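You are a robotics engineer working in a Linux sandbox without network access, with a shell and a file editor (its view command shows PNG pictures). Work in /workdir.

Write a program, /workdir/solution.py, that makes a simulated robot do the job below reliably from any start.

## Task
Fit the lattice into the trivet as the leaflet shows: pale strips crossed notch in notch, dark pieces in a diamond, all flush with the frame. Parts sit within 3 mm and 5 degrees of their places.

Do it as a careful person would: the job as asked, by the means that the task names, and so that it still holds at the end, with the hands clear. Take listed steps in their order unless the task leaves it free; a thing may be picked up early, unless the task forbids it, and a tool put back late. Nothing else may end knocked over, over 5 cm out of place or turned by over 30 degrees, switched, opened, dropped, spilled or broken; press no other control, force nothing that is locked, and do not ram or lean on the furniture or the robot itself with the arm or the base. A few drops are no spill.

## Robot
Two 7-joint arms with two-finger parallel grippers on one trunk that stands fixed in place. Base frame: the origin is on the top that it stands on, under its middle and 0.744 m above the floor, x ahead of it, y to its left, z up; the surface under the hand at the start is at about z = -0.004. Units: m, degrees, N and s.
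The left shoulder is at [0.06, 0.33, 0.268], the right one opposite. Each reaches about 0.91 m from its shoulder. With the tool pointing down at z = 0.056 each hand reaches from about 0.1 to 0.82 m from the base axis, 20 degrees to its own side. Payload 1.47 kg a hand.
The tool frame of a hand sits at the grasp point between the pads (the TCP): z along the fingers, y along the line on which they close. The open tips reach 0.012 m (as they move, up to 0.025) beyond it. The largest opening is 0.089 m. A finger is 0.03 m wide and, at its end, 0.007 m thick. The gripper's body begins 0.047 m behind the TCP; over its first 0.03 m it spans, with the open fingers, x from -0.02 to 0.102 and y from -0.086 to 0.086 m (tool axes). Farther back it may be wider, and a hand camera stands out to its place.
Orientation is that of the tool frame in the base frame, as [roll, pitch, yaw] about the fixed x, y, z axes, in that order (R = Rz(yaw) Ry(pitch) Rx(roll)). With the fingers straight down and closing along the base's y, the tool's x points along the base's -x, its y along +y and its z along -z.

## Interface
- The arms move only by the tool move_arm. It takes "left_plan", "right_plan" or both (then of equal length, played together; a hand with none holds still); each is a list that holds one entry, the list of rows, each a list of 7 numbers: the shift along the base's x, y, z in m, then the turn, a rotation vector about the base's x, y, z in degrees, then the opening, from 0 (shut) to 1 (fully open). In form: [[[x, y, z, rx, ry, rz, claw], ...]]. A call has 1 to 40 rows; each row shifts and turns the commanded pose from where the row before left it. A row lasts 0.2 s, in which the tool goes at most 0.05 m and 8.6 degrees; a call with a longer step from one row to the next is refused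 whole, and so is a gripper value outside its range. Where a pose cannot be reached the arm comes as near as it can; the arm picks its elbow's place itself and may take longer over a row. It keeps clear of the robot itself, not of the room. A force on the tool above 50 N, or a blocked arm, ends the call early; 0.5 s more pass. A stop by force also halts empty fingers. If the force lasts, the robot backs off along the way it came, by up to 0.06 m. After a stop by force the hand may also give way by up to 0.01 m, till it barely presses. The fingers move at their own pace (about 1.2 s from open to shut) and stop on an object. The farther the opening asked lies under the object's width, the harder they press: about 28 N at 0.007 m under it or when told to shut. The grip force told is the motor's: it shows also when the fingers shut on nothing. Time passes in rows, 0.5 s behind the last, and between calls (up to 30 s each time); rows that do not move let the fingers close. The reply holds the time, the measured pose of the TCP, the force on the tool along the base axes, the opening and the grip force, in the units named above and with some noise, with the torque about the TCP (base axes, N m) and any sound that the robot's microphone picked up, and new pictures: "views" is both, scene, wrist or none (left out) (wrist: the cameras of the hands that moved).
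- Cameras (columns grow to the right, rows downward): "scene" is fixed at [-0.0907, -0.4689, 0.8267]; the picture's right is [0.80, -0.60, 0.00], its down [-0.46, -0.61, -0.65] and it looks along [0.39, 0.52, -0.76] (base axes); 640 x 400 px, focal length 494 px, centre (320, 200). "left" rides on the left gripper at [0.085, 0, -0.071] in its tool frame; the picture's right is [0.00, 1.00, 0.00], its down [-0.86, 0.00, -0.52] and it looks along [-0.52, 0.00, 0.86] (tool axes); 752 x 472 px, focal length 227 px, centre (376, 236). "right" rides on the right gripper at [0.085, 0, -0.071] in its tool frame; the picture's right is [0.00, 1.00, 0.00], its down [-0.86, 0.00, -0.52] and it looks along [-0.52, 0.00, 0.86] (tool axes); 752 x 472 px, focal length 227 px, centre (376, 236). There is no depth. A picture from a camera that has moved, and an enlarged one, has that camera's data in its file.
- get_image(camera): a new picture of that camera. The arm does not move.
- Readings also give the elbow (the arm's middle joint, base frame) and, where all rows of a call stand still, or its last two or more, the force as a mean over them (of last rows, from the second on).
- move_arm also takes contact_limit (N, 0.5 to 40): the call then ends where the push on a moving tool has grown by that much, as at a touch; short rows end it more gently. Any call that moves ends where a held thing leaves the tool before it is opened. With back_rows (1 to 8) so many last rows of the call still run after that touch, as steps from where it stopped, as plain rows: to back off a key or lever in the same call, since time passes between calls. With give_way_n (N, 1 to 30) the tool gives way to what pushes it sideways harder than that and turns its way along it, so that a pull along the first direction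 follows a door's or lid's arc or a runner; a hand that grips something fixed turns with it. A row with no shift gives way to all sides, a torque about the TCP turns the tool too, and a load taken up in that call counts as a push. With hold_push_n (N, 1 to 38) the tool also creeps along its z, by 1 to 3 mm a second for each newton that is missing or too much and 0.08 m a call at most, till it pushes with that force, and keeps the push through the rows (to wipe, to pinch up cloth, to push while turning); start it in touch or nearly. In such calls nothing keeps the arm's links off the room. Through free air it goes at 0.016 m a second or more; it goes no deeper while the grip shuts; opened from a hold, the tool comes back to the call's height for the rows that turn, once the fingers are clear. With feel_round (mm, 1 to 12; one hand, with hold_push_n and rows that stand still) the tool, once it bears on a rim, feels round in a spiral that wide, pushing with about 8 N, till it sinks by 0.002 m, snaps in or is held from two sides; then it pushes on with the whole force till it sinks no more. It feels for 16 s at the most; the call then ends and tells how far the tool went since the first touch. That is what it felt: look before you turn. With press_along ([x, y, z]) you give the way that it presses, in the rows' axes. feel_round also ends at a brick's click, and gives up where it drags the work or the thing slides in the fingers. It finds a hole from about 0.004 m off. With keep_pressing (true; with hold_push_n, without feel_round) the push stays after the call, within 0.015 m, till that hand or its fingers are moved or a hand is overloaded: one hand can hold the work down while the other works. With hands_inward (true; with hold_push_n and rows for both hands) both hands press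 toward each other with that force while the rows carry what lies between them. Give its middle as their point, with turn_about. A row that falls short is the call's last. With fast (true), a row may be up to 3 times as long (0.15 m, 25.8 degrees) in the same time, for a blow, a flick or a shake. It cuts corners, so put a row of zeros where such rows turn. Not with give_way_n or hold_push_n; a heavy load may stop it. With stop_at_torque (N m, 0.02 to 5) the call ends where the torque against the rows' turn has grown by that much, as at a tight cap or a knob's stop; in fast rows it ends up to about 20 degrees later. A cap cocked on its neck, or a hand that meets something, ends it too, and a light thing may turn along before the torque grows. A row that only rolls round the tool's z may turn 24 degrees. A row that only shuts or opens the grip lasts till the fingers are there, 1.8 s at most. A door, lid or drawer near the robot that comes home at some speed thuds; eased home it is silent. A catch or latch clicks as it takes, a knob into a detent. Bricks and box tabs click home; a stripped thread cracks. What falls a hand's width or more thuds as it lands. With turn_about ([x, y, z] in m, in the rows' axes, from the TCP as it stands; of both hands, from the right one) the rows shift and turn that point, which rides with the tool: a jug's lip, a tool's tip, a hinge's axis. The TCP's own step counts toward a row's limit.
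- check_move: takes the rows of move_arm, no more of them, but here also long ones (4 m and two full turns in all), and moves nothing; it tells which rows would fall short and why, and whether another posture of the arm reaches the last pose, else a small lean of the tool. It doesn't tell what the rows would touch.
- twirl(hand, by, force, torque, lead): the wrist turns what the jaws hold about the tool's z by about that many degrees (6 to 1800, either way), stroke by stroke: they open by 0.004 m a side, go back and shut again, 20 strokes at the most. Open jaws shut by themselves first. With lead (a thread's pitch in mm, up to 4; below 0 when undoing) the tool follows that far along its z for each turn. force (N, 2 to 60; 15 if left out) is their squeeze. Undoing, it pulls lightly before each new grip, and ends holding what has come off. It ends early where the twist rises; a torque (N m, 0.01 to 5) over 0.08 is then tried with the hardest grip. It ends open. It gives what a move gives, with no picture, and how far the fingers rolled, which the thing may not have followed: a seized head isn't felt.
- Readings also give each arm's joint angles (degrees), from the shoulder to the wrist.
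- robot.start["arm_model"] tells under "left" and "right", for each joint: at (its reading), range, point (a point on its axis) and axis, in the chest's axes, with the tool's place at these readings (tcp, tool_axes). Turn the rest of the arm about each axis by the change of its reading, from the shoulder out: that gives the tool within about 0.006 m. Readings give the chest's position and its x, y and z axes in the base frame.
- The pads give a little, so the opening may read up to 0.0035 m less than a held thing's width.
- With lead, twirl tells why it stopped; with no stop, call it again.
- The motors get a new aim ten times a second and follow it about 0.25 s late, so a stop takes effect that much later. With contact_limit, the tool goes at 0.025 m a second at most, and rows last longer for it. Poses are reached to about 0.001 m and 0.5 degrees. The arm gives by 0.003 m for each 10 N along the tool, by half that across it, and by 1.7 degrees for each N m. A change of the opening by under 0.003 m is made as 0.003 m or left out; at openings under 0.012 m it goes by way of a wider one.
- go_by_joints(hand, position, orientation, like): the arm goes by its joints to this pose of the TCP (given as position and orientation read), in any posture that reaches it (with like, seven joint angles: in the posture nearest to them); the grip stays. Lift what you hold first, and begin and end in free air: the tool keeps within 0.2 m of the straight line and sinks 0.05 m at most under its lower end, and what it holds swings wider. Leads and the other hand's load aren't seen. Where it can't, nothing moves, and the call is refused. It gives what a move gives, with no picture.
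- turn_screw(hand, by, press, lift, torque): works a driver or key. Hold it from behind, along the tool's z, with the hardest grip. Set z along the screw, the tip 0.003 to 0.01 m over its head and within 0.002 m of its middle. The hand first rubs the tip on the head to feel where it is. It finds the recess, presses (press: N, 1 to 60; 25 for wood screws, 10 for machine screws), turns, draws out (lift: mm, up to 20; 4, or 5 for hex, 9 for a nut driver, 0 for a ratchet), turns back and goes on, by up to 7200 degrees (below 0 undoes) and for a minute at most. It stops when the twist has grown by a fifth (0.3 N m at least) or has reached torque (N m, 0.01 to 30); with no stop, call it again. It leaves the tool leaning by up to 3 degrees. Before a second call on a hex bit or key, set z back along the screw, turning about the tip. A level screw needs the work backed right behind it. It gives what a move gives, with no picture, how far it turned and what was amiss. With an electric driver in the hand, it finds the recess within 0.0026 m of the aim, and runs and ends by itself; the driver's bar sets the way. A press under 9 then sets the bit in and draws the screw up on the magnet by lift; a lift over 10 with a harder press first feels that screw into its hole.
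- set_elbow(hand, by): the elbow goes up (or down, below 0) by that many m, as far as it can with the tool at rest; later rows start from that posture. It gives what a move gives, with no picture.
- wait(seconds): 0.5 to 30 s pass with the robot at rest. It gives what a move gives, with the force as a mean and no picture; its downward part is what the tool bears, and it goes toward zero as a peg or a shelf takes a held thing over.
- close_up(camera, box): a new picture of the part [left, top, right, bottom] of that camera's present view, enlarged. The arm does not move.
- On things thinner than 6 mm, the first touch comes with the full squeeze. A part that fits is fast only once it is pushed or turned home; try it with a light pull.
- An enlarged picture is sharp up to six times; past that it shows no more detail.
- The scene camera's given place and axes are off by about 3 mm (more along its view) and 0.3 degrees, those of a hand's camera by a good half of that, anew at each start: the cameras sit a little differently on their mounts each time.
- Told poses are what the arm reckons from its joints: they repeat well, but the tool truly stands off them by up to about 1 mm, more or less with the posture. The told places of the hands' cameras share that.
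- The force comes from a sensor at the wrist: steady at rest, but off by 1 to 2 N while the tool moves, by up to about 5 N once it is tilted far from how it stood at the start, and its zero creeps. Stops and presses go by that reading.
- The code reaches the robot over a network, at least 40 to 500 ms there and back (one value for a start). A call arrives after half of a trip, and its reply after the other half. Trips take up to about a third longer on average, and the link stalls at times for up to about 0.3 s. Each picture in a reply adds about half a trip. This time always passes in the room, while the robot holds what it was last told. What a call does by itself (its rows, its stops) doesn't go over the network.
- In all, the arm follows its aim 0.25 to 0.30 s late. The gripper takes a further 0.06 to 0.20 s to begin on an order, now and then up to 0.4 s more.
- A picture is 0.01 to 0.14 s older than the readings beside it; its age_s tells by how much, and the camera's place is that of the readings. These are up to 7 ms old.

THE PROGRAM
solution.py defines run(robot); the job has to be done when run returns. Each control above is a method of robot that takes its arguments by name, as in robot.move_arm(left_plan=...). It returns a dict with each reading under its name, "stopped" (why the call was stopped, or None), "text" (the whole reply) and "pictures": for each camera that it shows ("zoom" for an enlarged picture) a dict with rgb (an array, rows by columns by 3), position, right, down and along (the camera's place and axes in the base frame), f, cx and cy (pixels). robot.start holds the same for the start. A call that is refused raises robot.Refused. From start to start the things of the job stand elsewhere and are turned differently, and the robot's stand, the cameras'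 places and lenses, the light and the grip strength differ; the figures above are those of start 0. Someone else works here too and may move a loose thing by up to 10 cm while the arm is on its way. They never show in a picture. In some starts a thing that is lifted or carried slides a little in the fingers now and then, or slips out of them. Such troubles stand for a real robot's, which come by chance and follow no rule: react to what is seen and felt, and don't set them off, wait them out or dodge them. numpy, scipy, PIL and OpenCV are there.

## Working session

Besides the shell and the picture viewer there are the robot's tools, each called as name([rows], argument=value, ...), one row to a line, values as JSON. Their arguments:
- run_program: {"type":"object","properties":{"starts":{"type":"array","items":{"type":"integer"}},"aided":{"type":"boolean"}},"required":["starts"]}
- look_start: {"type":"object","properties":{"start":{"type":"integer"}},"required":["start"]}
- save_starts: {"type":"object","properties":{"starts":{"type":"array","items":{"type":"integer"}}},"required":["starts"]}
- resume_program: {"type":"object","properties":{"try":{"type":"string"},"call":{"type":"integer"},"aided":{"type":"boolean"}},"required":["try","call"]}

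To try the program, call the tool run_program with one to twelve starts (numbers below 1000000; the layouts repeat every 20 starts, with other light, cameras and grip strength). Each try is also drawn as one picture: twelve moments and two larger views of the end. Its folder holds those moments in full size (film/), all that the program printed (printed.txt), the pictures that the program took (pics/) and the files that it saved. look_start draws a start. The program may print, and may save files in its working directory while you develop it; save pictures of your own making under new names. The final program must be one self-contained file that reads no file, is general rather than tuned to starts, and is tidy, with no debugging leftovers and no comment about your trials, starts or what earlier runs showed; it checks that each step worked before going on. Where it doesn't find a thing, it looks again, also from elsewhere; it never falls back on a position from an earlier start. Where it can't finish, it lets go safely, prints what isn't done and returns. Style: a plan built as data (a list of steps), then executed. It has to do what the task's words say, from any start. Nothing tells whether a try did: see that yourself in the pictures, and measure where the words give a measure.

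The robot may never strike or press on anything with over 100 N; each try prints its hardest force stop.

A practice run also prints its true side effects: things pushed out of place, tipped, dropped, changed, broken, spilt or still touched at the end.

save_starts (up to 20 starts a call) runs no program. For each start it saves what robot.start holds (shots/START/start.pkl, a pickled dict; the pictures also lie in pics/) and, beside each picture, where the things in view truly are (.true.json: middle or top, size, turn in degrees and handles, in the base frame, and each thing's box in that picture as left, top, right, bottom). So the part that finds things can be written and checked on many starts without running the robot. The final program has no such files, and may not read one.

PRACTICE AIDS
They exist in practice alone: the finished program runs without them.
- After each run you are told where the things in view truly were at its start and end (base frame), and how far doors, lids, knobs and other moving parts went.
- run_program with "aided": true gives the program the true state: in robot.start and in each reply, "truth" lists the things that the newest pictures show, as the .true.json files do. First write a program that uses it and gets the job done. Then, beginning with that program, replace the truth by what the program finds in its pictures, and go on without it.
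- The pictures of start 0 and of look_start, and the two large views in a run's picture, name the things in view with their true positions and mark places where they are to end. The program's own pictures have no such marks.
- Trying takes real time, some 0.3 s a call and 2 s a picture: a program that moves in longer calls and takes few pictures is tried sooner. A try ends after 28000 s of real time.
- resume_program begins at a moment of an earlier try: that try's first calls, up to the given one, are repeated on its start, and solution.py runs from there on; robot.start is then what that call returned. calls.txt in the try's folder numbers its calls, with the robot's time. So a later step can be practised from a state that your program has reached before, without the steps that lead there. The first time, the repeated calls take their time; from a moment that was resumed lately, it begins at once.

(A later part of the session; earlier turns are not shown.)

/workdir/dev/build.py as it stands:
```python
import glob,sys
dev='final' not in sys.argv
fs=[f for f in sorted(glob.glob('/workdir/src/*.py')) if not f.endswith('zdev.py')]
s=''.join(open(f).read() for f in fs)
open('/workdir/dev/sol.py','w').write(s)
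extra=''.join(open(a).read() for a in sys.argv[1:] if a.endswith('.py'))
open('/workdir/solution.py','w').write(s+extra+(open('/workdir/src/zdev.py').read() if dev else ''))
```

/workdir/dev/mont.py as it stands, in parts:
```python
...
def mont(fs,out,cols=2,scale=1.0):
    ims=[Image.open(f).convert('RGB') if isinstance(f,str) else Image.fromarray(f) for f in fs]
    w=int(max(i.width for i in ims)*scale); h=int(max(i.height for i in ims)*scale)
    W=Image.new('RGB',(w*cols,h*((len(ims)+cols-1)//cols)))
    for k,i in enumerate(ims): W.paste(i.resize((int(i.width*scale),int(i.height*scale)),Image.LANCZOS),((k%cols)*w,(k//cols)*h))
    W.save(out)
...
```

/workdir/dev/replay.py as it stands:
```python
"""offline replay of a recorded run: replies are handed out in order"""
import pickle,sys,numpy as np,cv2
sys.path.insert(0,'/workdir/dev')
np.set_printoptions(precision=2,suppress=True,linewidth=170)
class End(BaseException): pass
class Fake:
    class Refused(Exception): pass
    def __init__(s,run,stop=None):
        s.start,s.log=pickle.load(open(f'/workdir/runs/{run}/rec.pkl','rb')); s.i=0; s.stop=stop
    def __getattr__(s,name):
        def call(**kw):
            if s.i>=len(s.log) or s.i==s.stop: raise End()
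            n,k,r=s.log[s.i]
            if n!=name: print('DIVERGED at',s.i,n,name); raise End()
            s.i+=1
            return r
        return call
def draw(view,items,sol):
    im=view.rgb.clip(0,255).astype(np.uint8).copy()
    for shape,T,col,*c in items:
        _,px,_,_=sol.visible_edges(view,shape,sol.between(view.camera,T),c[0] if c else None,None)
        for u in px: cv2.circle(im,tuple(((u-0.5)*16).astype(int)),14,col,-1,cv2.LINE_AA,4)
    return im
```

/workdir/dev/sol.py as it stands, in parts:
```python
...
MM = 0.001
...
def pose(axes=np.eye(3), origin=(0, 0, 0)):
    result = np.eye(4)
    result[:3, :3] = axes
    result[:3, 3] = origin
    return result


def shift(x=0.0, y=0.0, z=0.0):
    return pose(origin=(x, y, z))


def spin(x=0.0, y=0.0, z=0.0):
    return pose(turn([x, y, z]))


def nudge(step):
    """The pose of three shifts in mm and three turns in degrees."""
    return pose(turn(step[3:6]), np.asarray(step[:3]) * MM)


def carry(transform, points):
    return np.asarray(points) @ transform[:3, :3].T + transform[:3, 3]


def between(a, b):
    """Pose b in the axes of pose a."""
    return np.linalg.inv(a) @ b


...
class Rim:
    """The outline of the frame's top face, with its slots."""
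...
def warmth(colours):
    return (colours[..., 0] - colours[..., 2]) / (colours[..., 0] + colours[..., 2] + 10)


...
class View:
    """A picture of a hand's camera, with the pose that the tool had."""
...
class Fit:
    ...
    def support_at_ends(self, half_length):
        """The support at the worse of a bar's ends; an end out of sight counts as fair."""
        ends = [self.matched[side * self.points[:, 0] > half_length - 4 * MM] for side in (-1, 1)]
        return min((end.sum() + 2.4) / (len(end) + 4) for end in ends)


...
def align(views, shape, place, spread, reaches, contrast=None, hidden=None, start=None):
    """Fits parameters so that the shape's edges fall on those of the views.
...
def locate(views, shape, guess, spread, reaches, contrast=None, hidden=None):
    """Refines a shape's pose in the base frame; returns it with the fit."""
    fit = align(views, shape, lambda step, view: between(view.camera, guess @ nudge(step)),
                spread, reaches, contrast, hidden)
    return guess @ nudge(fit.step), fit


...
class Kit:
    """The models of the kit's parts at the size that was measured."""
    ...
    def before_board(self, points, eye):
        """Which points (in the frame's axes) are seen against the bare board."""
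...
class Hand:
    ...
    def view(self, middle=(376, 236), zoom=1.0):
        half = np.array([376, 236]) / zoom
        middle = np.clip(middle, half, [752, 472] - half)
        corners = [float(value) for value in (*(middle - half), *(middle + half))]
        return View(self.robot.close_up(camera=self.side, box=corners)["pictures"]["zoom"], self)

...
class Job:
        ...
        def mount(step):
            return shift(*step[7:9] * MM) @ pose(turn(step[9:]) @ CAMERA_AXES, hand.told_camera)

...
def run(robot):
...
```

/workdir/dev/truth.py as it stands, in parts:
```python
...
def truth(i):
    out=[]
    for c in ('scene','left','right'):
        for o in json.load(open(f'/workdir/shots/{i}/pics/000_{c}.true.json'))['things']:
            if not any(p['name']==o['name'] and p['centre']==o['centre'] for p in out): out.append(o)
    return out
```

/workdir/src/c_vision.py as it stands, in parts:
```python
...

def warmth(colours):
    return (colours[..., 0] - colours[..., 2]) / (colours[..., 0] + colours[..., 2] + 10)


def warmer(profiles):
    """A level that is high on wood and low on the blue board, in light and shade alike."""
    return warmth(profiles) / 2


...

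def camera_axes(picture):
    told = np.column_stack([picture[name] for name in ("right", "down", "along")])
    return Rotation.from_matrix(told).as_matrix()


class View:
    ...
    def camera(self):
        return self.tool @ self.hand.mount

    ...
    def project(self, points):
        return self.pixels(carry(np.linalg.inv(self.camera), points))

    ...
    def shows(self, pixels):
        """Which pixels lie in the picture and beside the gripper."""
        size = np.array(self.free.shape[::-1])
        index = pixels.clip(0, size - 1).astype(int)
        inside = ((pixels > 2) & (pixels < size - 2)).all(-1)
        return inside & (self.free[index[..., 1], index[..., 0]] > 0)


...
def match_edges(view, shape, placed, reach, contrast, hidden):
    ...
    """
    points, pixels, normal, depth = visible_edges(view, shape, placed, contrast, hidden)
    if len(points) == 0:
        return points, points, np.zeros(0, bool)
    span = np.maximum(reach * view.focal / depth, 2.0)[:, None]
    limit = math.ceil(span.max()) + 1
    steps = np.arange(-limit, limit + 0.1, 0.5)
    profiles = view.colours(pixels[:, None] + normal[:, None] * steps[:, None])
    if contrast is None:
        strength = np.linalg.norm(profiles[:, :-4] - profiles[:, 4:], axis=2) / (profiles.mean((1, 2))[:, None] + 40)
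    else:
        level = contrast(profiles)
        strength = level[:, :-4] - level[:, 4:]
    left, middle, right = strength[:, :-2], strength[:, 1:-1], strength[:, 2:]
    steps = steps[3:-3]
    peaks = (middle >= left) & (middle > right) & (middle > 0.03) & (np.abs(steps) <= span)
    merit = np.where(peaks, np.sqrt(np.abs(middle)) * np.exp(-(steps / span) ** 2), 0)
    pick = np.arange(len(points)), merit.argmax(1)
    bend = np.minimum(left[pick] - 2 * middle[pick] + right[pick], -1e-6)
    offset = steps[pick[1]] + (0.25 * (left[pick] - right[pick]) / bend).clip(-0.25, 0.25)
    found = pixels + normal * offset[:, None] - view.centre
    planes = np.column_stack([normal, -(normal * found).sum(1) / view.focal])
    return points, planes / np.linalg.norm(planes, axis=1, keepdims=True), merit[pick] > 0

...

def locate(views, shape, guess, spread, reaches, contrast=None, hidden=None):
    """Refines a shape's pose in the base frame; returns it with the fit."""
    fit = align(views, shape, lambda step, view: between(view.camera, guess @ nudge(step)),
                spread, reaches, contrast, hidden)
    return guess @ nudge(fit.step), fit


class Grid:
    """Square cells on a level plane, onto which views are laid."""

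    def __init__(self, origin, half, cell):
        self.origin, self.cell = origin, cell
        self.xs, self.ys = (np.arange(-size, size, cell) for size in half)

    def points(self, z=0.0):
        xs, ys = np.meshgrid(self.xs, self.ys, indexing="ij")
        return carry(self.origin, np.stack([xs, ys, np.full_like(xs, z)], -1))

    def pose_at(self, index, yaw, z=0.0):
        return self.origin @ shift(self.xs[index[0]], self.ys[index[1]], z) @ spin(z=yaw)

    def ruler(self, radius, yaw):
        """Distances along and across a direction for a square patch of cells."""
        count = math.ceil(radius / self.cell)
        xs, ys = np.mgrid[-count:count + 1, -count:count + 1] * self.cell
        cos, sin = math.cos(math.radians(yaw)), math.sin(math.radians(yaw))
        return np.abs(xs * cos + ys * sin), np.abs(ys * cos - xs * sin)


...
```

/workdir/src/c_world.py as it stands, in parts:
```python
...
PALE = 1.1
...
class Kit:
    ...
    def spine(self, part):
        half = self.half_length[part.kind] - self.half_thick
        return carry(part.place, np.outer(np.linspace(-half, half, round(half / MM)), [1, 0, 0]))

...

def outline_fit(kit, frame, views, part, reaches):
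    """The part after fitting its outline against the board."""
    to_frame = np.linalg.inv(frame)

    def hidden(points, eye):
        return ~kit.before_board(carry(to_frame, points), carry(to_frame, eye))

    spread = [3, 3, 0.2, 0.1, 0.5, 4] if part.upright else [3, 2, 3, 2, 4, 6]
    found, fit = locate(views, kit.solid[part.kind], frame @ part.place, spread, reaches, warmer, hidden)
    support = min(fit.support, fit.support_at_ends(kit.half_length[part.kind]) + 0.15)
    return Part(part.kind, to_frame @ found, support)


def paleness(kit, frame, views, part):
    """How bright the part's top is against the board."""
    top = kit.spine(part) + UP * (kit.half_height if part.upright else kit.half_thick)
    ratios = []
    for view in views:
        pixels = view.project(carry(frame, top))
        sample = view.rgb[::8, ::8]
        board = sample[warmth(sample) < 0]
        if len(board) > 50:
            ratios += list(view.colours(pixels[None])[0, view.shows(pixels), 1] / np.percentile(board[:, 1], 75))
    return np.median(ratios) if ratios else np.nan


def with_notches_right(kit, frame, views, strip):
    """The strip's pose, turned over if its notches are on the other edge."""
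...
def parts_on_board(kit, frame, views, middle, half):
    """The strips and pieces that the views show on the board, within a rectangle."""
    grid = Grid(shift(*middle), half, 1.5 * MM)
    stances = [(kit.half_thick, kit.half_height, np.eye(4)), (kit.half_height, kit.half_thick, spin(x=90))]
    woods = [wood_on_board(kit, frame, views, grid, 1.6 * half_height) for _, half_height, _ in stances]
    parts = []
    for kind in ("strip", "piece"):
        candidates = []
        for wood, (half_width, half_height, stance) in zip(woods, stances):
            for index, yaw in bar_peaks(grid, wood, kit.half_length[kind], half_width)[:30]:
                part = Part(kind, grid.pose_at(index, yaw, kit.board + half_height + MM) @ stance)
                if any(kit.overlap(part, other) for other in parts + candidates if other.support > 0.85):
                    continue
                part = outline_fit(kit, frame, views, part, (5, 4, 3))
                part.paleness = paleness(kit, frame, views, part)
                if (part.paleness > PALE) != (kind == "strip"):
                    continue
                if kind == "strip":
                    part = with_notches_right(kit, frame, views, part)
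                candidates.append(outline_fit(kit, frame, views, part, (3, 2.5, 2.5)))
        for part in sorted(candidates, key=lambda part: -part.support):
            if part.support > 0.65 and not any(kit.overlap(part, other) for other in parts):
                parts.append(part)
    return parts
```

```bash
cd /workdir && cat > /tmp/v.py <<'E'
import sys,time; sys.path.insert(0,'/workdir/dev')
from replay import *; import sol; from mont import mont; from truth import truth
from sol import *
views=[]
old=sol.View.__init__
def init(s,*a): old(s,*a); views.append(s)
sol.View.__init__=init
sol.print=lambda *a:None
st,unit=1,0.9745e-3
sol.run(Fake(f'009_start{st}'))
kit=Kit(unit); T=truth(st)
V=views[17:24]; fr=V[0].hand.frame
items=[]
for o in T:
    if o['name']=='pointed piece':
        W=shift(*o['centre'])@spin(z=o['yaw'])@spin(x=o['tilt'])
        print(between(fr,W)[:3,3]*1e3,o['yaw'])
        for k,v in enumerate(V):
            to=np.linalg.inv(fr)
            F,f=locate([v],kit.solid['piece'],W,[3,3,0.01,0.01,0.01,1],(5,4,3,2,1.5),warmer,lambda P,e:~kit.before_board(carry(to,P),carry(to,e)))
            if len(f.matched)>20: print('   ',k,len(f.matched),round(f.support,2),round(f.support_at_ends(kit.half_length['piece']),2),(F[:2,3]-W[:2,3])*1e3,round(f.step[5],1))
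E
python3 /tmp/v.py
```

```text
[ -49.47 -144.52  -13.4 ] 165.0
    0 66 0.67 0.52 [-0.1  -0.62] -0.1
    1 66 1.0 0.93 [ 1.7 -0.1] 0.1
    2 66 0.98 0.88 [0.33 0.87] 0.3
[ 124.83 -214.68  -13.4 ] 103.0
    0 29 0.72 0.6 [ 0.86 -3.57] 0.4
    1 76 0.8 0.61 [ 2.21 -1.87] 0.7
    2 66 1.0 0.93 [ 0.67 -0.84] 0.2
    3 30 1.0 0.6 [1.28 0.6 ] -0.2
    6 30 1.0 0.6 [0.63 0.24] -0.5
[ 126.54 -317.07  -13.4 ] 49.0
    1 63 0.68 0.14 [ 3.52 -1.27] -0.8
    2 71 0.68 0.2 [1.26 0.45] 0.6
    3 66 0.92 0.75 [ 2.03 -0.1 ] -0.6
    4 58 0.81 0.16 [ 2.47 -0.7 ] -0.5
    6 66 1.0 0.93 [0.66 0.06] -0.3
[ 131.36 -267.29  -13.4 ] -172.0
    1 46 1.0 0.6 [ 3.91 -1.67] -0.4
    2 46 1.0 0.6 [ 2.22 -0.1 ] -0.1
    3 45 1.0 0.6 [2.52 0.53] -0.1
    4 37 1.0 0.6 [ 2.94 -0.99] -0.6
    5 28 1.0 0.6 [ 2.07 -0.34] -0.1
    6 48 1.0 0.6 [1.2  0.51] -0.1
[   5.49 -169.92  -13.4 ] -105.0
    0 66 0.76 0.47 [ 0.07 -2.24] 1.4
    1 66 0.92 0.75 [ 2.03 -1.05] 0.3
    2 66 0.98 0.88 [0.18 0.11] -0.1
    5 37 1.0 0.6 [0.88 0.25] 0.4
[ 131.85 -147.58  -13.4 ] 111.0
    0 71 0.63 0.2 [ 0.89 -0.02] 0.4
    1 38 0.97 0.84 [ 3.69 -1.79] 0.5
    2 66 0.98 0.88 [ 1.89 -0.18] 0.0
[ -55.67 -372.42  -13.4 ] 71.0
    1 26 0.92 0.6 [ 0.01 -2.79] 0.4
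    2 32 1.0 0.6 [-1.23 -1.21] -0.3
    3 66 1.0 0.93 [-0.24  0.32] -0.7
    4 66 0.95 0.79 [ 0.17 -1.1 ] 0.3
[  63.36 -376.    -13.4 ] 149.0
    3 66 0.91 0.7 [ 0.36 -1.02] -0.6
    4 66 0.86 0.7 [ 1.05 -1.95] -1.0
    6 29 1.0 0.6 [-0.71 -0.29] 0.1
```

```bash
cd /workdir && cat > /tmp/v.py <<'E'
import sys,time; sys.path.insert(0,'/workdir/dev')
from replay import *; import sol; from mont import mont; from truth import truth
from sol import *
views=[]
old=sol.View.__init__
def init(s,*a): old(s,*a); views.append(s)
sol.View.__init__=init
sol.print=lambda *a:None
for st,unit in ((1,0.9745e-3),(4,1.0448e-3)):
  views.clear(); sol.run(Fake(f'009_start{st}'))
  for V in (views[0:8],views[12:20]):
    hand=V[0].hand; fr=hand.frame; rim=Rim(unit)
    print(st,hand.side,'f',hand.robot.start['pictures'][hand.side]['f'])
    for k,v in enumerate(V):
        f=align([v],rim,lambda s,v:between(v.camera,fr@nudge(s)),[5,5,5,1,1,1],(3,2,1,.7),brighter)
        g=align([v],rim,lambda s,v:between(v.camera,fr@nudge(s)),[5,5,5,0,0,1],(3,2,1,.7),brighter)
        print('  ',k,(between(fr,v.camera)[:3,3]*1e3).round(),f.step,round(f.support,2),g.step[[0,1,2,5]],round(g.support,2))
    def place(step,view):
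        m=shift(*step[7:9]*MM)@hand.mount@spin(*step[9:12])
        return pose(np.diag([1+step[12]/100]*2+[1]))@between(view.tool@m,fr@nudge(step))@pose(np.eye(3)*(1+step[6]/100))
    for sp in ([10,10,10,0,0,2,3,3,3,.3,.3,.3,0],[10,10,10,0,0,2,3,3,3,.3,.3,.3,3],[10,10,10,1,1,2,3,3,3,.3,.3,.3,3]):
        f=align(V,rim,place,sp,(3,2,1,.7,.7),brighter); print(f.step,round(f.support,3))
E
python3 /tmp/v.py
```

```text
1 left f 227.4
   0 [-75. -15. 318.] [ 0.08  0.05 -0.4   0.07 -0.03 -0.  ] 0.95 [ 0.09  0.08 -0.37 -0.01] 0.95
   1 [-84.  -8. 232.] [ 0.02 -0.02 -0.2   0.04 -0.07  0.  ] 1.0 [ 0.04 -0.   -0.16 -0.  ] 1.0
   2 [-86.  -0. 151.] [ 0.05 -0.05  0.03  0.01 -0.08  0.02] 1.0 [ 0.08 -0.05  0.07  0.01] 1.0
   3 [  1. -86. 150.] [-0.15  0.1  -0.14 -0.01 -0.09  0.01] 0.99 [-0.09  0.1  -0.15  0.02] 0.99
   4 [ 87.   1. 150.] [-0.07  0.07 -0.26 -0.04 -0.15 -0.02] 1.0 [-0.03  0.05 -0.33 -0.02] 1.0
   5 [  0.  -0. 280.] [ 0.37 -0.46 -0.31  0.02 -0.03 -0.01] 1.0 [ 0.39 -0.45 -0.31 -0.01] 1.0
   6 [-90. 149. 280.] [ 0.5  -0.18 -1.32  0.72 -0.08 -0.  ] 1.0 [ 0.46 -0.18 -0.12 -0.03] 1.0
   7 [ 90. 149. 280.] [ 0.06 -0.65 -1.77  0.63  0.06 -0.05] 1.0 [ 0.07 -0.66 -0.75 -0.04] 1.0
[ 0.07  0.    0.22 -0.   -0.   -0.12 -0.21 -0.11  0.16 -0.01 -0.06  0.1   0.  ] 0.983
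[ 0.07  0.01 -0.09 -0.   -0.   -0.11 -0.22 -0.04  0.15  0.01 -0.06  0.1   0.18] 0.982
[ 0.04  0.03 -0.01 -0.03 -0.11 -0.12 -0.22 -0.02  0.18 -0.   -0.06  0.09  0.14] 0.986
1 right f 227.4
   0 [-74. -18. 322.] [ 0.48  0.12  0.09  0.16 -0.05 -0.05] 0.89 [ 0.5   0.19  0.15 -0.04] 0.89
   1 [-82. -10. 236.] [-0.14 -0.11  0.5   0.04 -0.03  0.  ] 0.95 [-0.12 -0.08  0.5   0.  ] 0.95
   2 [-84.  -1. 150.] [-0.29  0.05  0.58  0.02 -0.05 -0.  ] 0.99 [-0.28  0.06  0.58 -0.  ] 0.99
   3 [  1.  87. 150.] [-0.05  0.2   0.33  0.02 -0.12 -0.  ] 0.99 [ 0.06  0.21  0.32 -0.  ] 0.99
   4 [ 88.   2. 149.] [ 0.08  0.08  0.16 -0.08 -0.12  0.02] 1.0 [0.1  0.   0.15 0.02] 1.0
   5 [ -0.   1. 283.] [ 0.82  0.01  0.09 -0.03 -0.19 -0.03] 1.0 [ 0.92 -0.01  0.1  -0.04] 1.0
   6 [ -90. -149.  283.] [ 2.45 -0.24 -0.43 -0.39 -0.25 -0.09] 1.0 [ 2.32 -0.29  0.49 -0.04] 1.0
   7 [  89. -148.  284.] [ 1.15  0.81 -0.71 -0.32 -0.16 -0.04] 1.0 [ 1.07  0.86 -0.42 -0.01] 1.0
[ 0.07 -0.05  0.46  0.   -0.    0.39 -0.15 -0.66 -0.28  0.11  0.13 -0.38 -0.  ] 0.917
[ 0.07 -0.05  0.72  0.   -0.    0.39 -0.15 -0.72 -0.28  0.09  0.13 -0.38 -0.16] 0.92
[ 0.04 -0.04  0.76  0.   -0.09  0.39 -0.14 -0.68 -0.28  0.08  0.13 -0.38 -0.18] 0.917
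4 left f 227.4
   0 [-137.  -48.  321.] [ 0.09  0.1  -0.43 -0.02 -0.03  0.02] 0.96 [ 0.09  0.09 -0.42  0.03] 0.97
   1 [-82.  12. 235.] [ 0.02  0.03 -0.   -0.05 -0.04 -0.  ] 0.99 [ 0.03  0.    0.02 -0.  ] 0.99
   2 [-85.   2. 151.] [-0.18  0.09  0.09 -0.04 -0.03  0.01] 1.0 [-0.16  0.06  0.14  0.02] 1.0
   3 [  3. -84. 151.] [ 0.02  0.04  0.06 -0.07 -0.04  0.02] 1.0 [ 0.05 -0.01  0.02  0.03] 1.0
   4 [ 88.   5. 151.] [-0.02  0.13  0.07 -0.16 -0.1  -0.  ] 1.0 [ 0.02 -0.02  0.04 -0.03] 1.0
   5 [  1.  -1. 283.] [ 0.08 -0.25 -0.02 -0.08  0.01 -0.  ] 1.0 [ 0.08 -0.28 -0.05 -0.01] 1.0
   6 [-89. 148. 282.] [-0.06 -0.69 -1.36  0.69 -0.14  0.03] 1.0 [-0.1  -0.69 -0.1   0.01] 1.0
   7 [ 91. 150. 283.] [-0.49 -0.24 -1.3   0.67  0.02  0.03] 1.0 [-0.49 -0.25 -0.16  0.03] 1.0
[ 0.06  0.04  0.39 -0.   -0.    0.09 -0.17 -0.1  -0.25 -0.03  0.07 -0.06  0.  ] 0.989
[ 0.06  0.04  0.33 -0.   -0.    0.09 -0.17 -0.08 -0.27 -0.03  0.08 -0.06  0.03] 0.988
[ 0.01  0.09  0.38 -0.08 -0.07  0.08 -0.21 -0.15 -0.24 -0.02  0.07 -0.06  0.04] 0.988
4 right f 227.4
   0 [-138.  -48.  321.] [ 0.4  -0.07 -0.49  0.05  0.07  0.01] 0.99 [ 0.4  -0.04 -0.55  0.  ] 0.99
   1 [-82.   9. 235.] [ 0.05 -0.04 -0.04  0.02  0.04  0.01] 0.99 [ 0.04 -0.03 -0.07  0.01] 0.99
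   2 [-85.  -1. 151.] [-0.18  0.07  0.15  0.01  0.01 -0.01] 1.0 [-0.19  0.08  0.15 -0.01] 1.0
   3 [  1.  86. 151.] [-0.05 -0.15  0.02  0.05 -0.04  0.  ] 1.0 [-0.01 -0.14  0.01 -0.  ] 1.0
   4 [ 89.  -1. 151.] [ 0.02 -0.01 -0.22  0.08 -0.09 -0.02] 1.0 [ 0.04  0.07 -0.23 -0.01] 1.0
   5 [  0.   2. 283.] [ 0.59  0.17 -0.21  0.12 -0.02 -0.01] 1.0 [ 0.6   0.21 -0.27 -0.01] 1.0
   6 [ -90. -148.  283.] [ 1.62  0.39 -1.63 -0.69 -0.14 -0.02] 1.0 [ 1.59  0.39 -0.34  0.  ] 1.0
   7 [  91. -148.  284.] [ 1.03  1.17 -1.79 -0.81  0.17  0.03] 1.0 [ 1.07  1.16 -0.3   0.  ] 1.0
[ 0.04 -0.04  0.54  0.   -0.    0.3  -0.3  -0.16 -0.31 -0.03  0.12 -0.26  0.  ] 0.988
[ 0.04 -0.04  0.52  0.   -0.    0.3  -0.3  -0.16 -0.32 -0.03  0.12 -0.26  0.01] 0.988
[ 0.04 -0.05  0.53  0.02 -0.01  0.3  -0.31 -0.17 -0.32 -0.03  0.12 -0.26  0.01] 0.989
```

```bash
cd /workdir && python3 - <<'E'
s=open('src/c_vision.py').read()
old=s[s.index("def locate("):s.index("class Grid")]
new='''def locate(views, shape, guess, spread, reaches, contrast=None, hidden=None, slack=0.0):
    """Refines a shape's pose in the base frame; each camera may be off sideways by the slack (mm)."""
    offsets = {view: 6 + 2 * index for index, view in enumerate(views)} if slack else {}

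    def place(step, view):
        offset = step[offsets[view]:][:2] if slack else (0, 0)
        return between(view.camera, shift(offset[0] * MM, offset[1] * MM) @ guess @ nudge(step))

    fit = align(views, shape, place, [*spread, *[slack] * 2 * len(offsets)], reaches, contrast, hidden)
    return guess @ nudge(fit.step), fit


'''
s=s.replace(old,new)
open('src/c_vision.py','w').write(s)
s=open('src/c_world.py').read()
s=s.replace("def outline_fit(kit, frame, views, part, reaches):","def outline_fit(kit, frame, views, part, reaches, slack=0.0):")
s=s.replace("spread, reaches, warmer, hidden)","spread, reaches, warmer, hidden, slack)")
s=s.replace("[3, 2, 3, 2, 4, 6]","[3, 1, 3, 1, 4, 2]")
s=s.replace('''                part = outline_fit(kit, frame, views, part, (5, 4, 3))
                part.paleness = paleness(kit, frame, views, part)
                if (part.paleness > PALE) != (kind == "strip"):
                    continue
                if kind == "strip":
                    part = with_notches_right(kit, frame, views, part)
                candidates.append(outline_fit(kit, frame, views, part, (3, 2.5, 2.5)))
''','''                near = best_views(views, carry(frame, kit.spine(part)))
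                if (paleness(kit, frame, near, part) > PALE) != (kind == "strip"):
                    continue
                if kind == "strip":
                    part = with_notches_right(kit, frame, near, outline_fit(kit, frame, near, part, (5, 4, 3), 0.7))
                candidates.append(outline_fit(kit, frame, near, part, (5, 4, 3, 2, 2), 0.7))
''')
s=s.replace('''def paleness(''','''def best_views(views, points, count=3):
    """The views that show most of the points, from nearest by."""
    def merit(view):
        return view.shows(view.project(points)).mean() / np.linalg.norm(points.mean(0) - view.camera[:3, 3])

    return sorted(views, key=merit, reverse=True)[:count]


def paleness(''')
open('src/c_world.py','w').write(s)
E
python3 dev/build.py && python3 dev/t_parts.py
```

```text
time 3.7
strip 0.92 [ 0.57 -1.1   0.3 ] 0.2 tilt 0.1 0 z 11.2 pale 1.56
strip 0.89 [ 1.05 -0.64 -0.04] 0.3 tilt 0.2 0 z 10.9 pale 1.59
strip 0.89 [ 0.68 -1.    0.24] 0.2 tilt 179.8 180 z 11.1 pale 1.53
strip 0.88 [1.25 0.1  0.27] 0.2 tilt 179.7 180 z 11.1 pale 1.68
strip 0.86 [1.14 0.05 0.28] 0.3 tilt 179.8 180 z 11.2 pale 1.58
strip 0.85 [ 0.78 -0.01  0.33] 0.3 tilt 0.3 0 z 11.2 pale 1.66
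time 3.4
piece 1.0 [0.2  0.25 1.54] -0.4 tilt 0.1 0 z 10.5 pale 0.71
piece 1.0 [ 0.83 -0.29  1.52] -0.8 tilt 0.1 0 z 10.5 pale 0.72
piece 1.0 [ 0.92 -0.01  0.03] -1.2 tilt 91.0 90 z 2.4 pale 0.7
piece 1.0 [-0.22 -0.85 -2.37] -0.6 tilt 88.7 92 z 4.9 pale 0.6
piece 1.0 [ 0.08 -0.34  1.49] 0.2 tilt 0.2 0 z 10.5 pale 0.85
piece 0.97 [ 0.81  0.21 -0.39] 0.4 tilt 0.0 0 z 10.6 pale 0.73
piece 0.91 [ 0.43 -0.42 -0.42] -0.3 tilt 0.3 3 z 10.6 pale 0.75
piece 0.9 [ 0.58 -0.56 -0.04] -0.3 tilt 91.7 90 z 2.3 pale 0.73
time 3.8
strip 0.9 [ 0.06 -0.86 -0.52] 0.2 tilt 179.9 180 z 11.1 pale 1.69
strip 0.87 [ 0.67 -0.27 -0.51] 0.2 tilt 179.8 180 z 11.2 pale 1.84
strip 0.86 [ 0.98 -0.42 -0.68] 0.2 tilt 0.1 0 z 11.0 pale 1.72
strip 0.85 [ 0.51 -0.21 -0.5 ] 0.2 tilt 0.3 0 z 11.2 pale 1.78
strip 0.83 [ 0.29 -0.2   1.24] -0.5 tilt 0.2 0 z 10.9 pale 1.68
strip 0.77 [ 0.2   0.28 -0.52] 0.2 tilt 179.9 180 z 11.2 pale 1.77
time 3.2
piece 0.99 [-0.07 -0.92  0.39] -0.1 tilt 0.1 0 z 10.7 pale 0.72
piece 0.93 [ 0.46 -1.22  0.37] -1.0 tilt 0.2 0 z 10.6 pale 0.79
piece 0.86 [1.01 0.08 0.38] 0.1 tilt 0.3 0 z 10.6 pale 0.67
piece 0.81 [ 0.84 -0.24  0.35] 0.8 tilt 0.2 0 z 10.6 pale 0.73
piece 0.77 [ 2.02 -0.61  0.39] 0.4 tilt 0.2 0 z 10.6 pale 0.8
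piece 0.76 [ 1.03 -0.48  0.42] 0.4 tilt 0.2 0 z 10.7 pale 0.8
piece 0.75 [ 2.69 -0.25  0.48] -0.2 tilt 0.0 0 z 10.7 pale 0.86
```

```bash
cd /workdir && cat > /tmp/v.py <<'E'
import sys,time; sys.path.insert(0,'/workdir/dev')
from replay import *; import sol; from mont import mont; from truth import truth
from sol import *
views=[]
old=sol.View.__init__
def init(s,*a): old(s,*a); views.append(s)
sol.View.__init__=init
sol.print=lambda *a:None
st,unit=1,0.9745e-3
sol.run(Fake(f'009_start{st}'))
kit=Kit(unit); T=truth(st)
V=views[17:24]; fr=V[0].hand.frame
ims=[]
for o in [o for o in T if o['name']=='pointed piece'][2:3]:
    W=shift(*o['centre'])@spin(z=o['yaw'])@spin(x=o['tilt'])
    for k in (2,3,4):
        v=V[k]; to=np.linalg.inv(fr)
        F,f=locate([v],kit.solid['piece'],W,[3,3,0.01,0.01,0.01,1],(5,4,3,2,1.5),warmer,lambda P,e:~kit.before_board(carry(to,P),carry(to,e)))
        c=v.project(F[:3,3]).astype(int); a=(c-50).clip(0)
        for im in (v.rgb.clip(0,255).astype(np.uint8),np.dstack([((warmth(v.rgb)+0.15)*500).clip(0,255).astype(np.uint8)]*3)):
            im=cv2.resize(im[a[1]:a[1]+100,a[0]:a[0]+100],None,fx=4,fy=4,interpolation=cv2.INTER_CUBIC)
            for u,m in zip(v.project(carry(F,f.points)),f.matched): cv2.circle(im,tuple(((u-a)*4).astype(int)),1,(0,255,0) if m else (255,0,0),-1)
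            ims.append(im)
mont(ims[::2]+ims[1::2],'/tmp/m.png',3)
E
python3 /tmp/v.py
```

```text
(no output)
```

View /tmp/m.png

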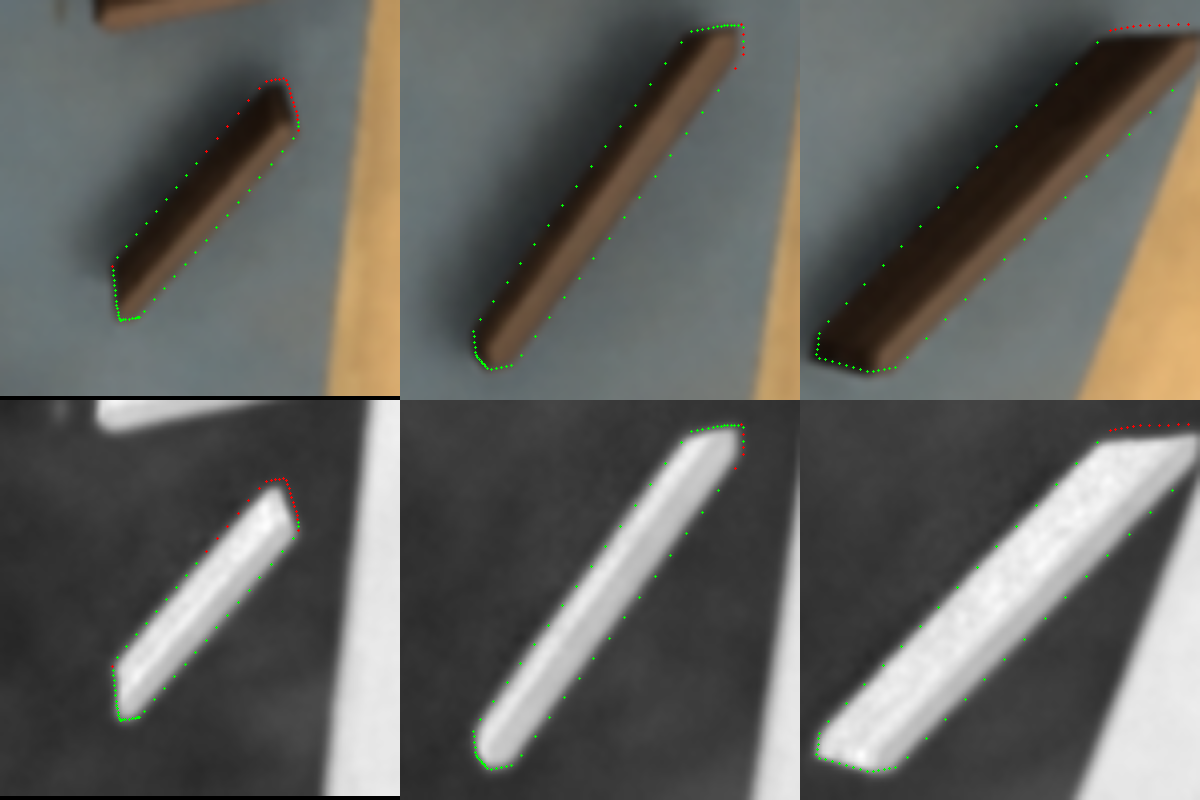

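```bash
cd /workdir && python3 - <<'E'
s=open('src/c_vision.py').read()
old=s[s.index("def warmer("):s.index("def camera_axes")]
s=s.replace(old,'')
s=s.replace("def warmth(colours):","BRIGHTER = np.array([0.5, 0.7, 0.0])\nWARMER = np.array([0.9, 0.0, -1.15])\n\n\ndef warmth(colours):")
old=s[s.index("    if contrast is None:\n        strength"):s.index("    left, middle, right = strength")]
new='''    change = (profiles[:, :-4] - profiles[:, 4:]) / (profiles.mean((1, 2), keepdims=True) + 40)
    strength = np.linalg.norm(change, axis=2) if contrast is None else change @ contrast
'''
s=s.replace(old,new).replace("(middle > 0.03)","(middle > 0.035)")
open('src/c_vision.py','w').write(s)
for f in ('src/c_world.py','src/e_job.py'):
    s=open(f).read().replace('warmer','WARMER').replace('brighter','BRIGHTER'); open(f,'w').write(s)
E
python3 dev/build.py && python3 dev/t_parts.py
```

```text
time 3.4
strip 1.0 [ 0.59 -1.17  0.2 ] 0.2 tilt 0.1 0 z 11.1 pale 1.56
strip 0.98 [1.28 0.07 0.13] 0.3 tilt 179.8 180 z 11.0 pale 1.68
strip 0.98 [ 1.15 -0.51 -0.03] 0.3 tilt 0.2 0 z 10.9 pale 1.59
strip 0.97 [ 1.   -0.08  0.16] 0.3 tilt 179.7 180 z 11.0 pale 1.58
strip 0.97 [ 0.74 -1.21  0.09] 0.2 tilt 179.9 180 z 11.0 pale 1.53
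strip 0.96 [ 0.88 -0.33  0.19] 0.3 tilt 0.2 0 z 11.1 pale 1.66
time 3.3
piece 1.0 [0.25 0.44 1.57] -0.5 tilt 0.1 0 z 10.6 pale 0.71
piece 1.0 [ 0.8   0.13 -0.34] 0.1 tilt 0.0 0 z 10.7 pale 0.73
piece 1.0 [-0.04 -0.15  1.52] 0.0 tilt 0.0 0 z 10.5 pale 0.85
piece 1.0 [ 0.71 -0.17  1.57] -0.7 tilt 0.0 0 z 10.6 pale 0.72
piece 1.0 [ 0.57 -0.03  0.76] -0.9 tilt 90.4 90 z 3.1 pale 0.7
piece 1.0 [-0.22 -0.52 -1.88] -0.6 tilt 89.0 92 z 5.4 pale 0.6
piece 0.96 [ 0.18 -0.38 -0.38] -0.2 tilt 0.4 3 z 10.6 pale 0.75
piece 0.95 [ 0.36 -0.21  0.72] -0.2 tilt 90.8 90 z 3.1 pale 0.73
time 3.2
strip 1.0 [ 0.07 -1.06 -0.71] 0.2 tilt 179.8 180 z 11.0 pale 1.69
strip 1.0 [ 0.86 -0.65 -0.74] 0.2 tilt 0.1 0 z 10.9 pale 1.72
strip 0.98 [ 0.31 -0.21 -0.63] 0.1 tilt 179.9 180 z 11.0 pale 1.77
strip 0.98 [ 0.64 -0.34 -0.66] 0.1 tilt 179.8 180 z 11.0 pale 1.84
strip 0.97 [ 0.5  -0.58  0.96] -0.5 tilt 0.0 0 z 10.6 pale 1.68
strip 0.97 [ 0.47 -0.42 -0.69] 0.2 tilt 0.2 0 z 11.0 pale 1.78
time 2.9
piece 1.0 [ 0.16 -0.37  0.39] -0.3 tilt 0.0 0 z 10.6 pale 0.72
piece 1.0 [ 0.86 -0.4   0.36] 0.5 tilt 0.2 0 z 10.6 pale 0.74
piece 1.0 [ 0.35 -0.92  0.38] -0.5 tilt 0.2 0 z 10.6 pale 0.79
piece 1.0 [ 1.24 -0.52  0.33] -0.4 tilt 0.1 0 z 10.6 pale 0.77
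piece 1.0 [ 1.04 -0.73  0.42] 0.2 tilt 0.2 0 z 10.7 pale 0.81
piece 1.0 [0.89 0.28 0.37] 0.1 tilt 0.2 0 z 10.6 pale 0.67
piece 0.87 [ 1.78 -0.64  0.4 ] -0.2 tilt 0.1 0 z 10.7 pale 0.8
piece 0.75 [ 1.99 -0.19  0.46] -0.1 tilt 0.0 0 z 10.7 pale 0.85
```

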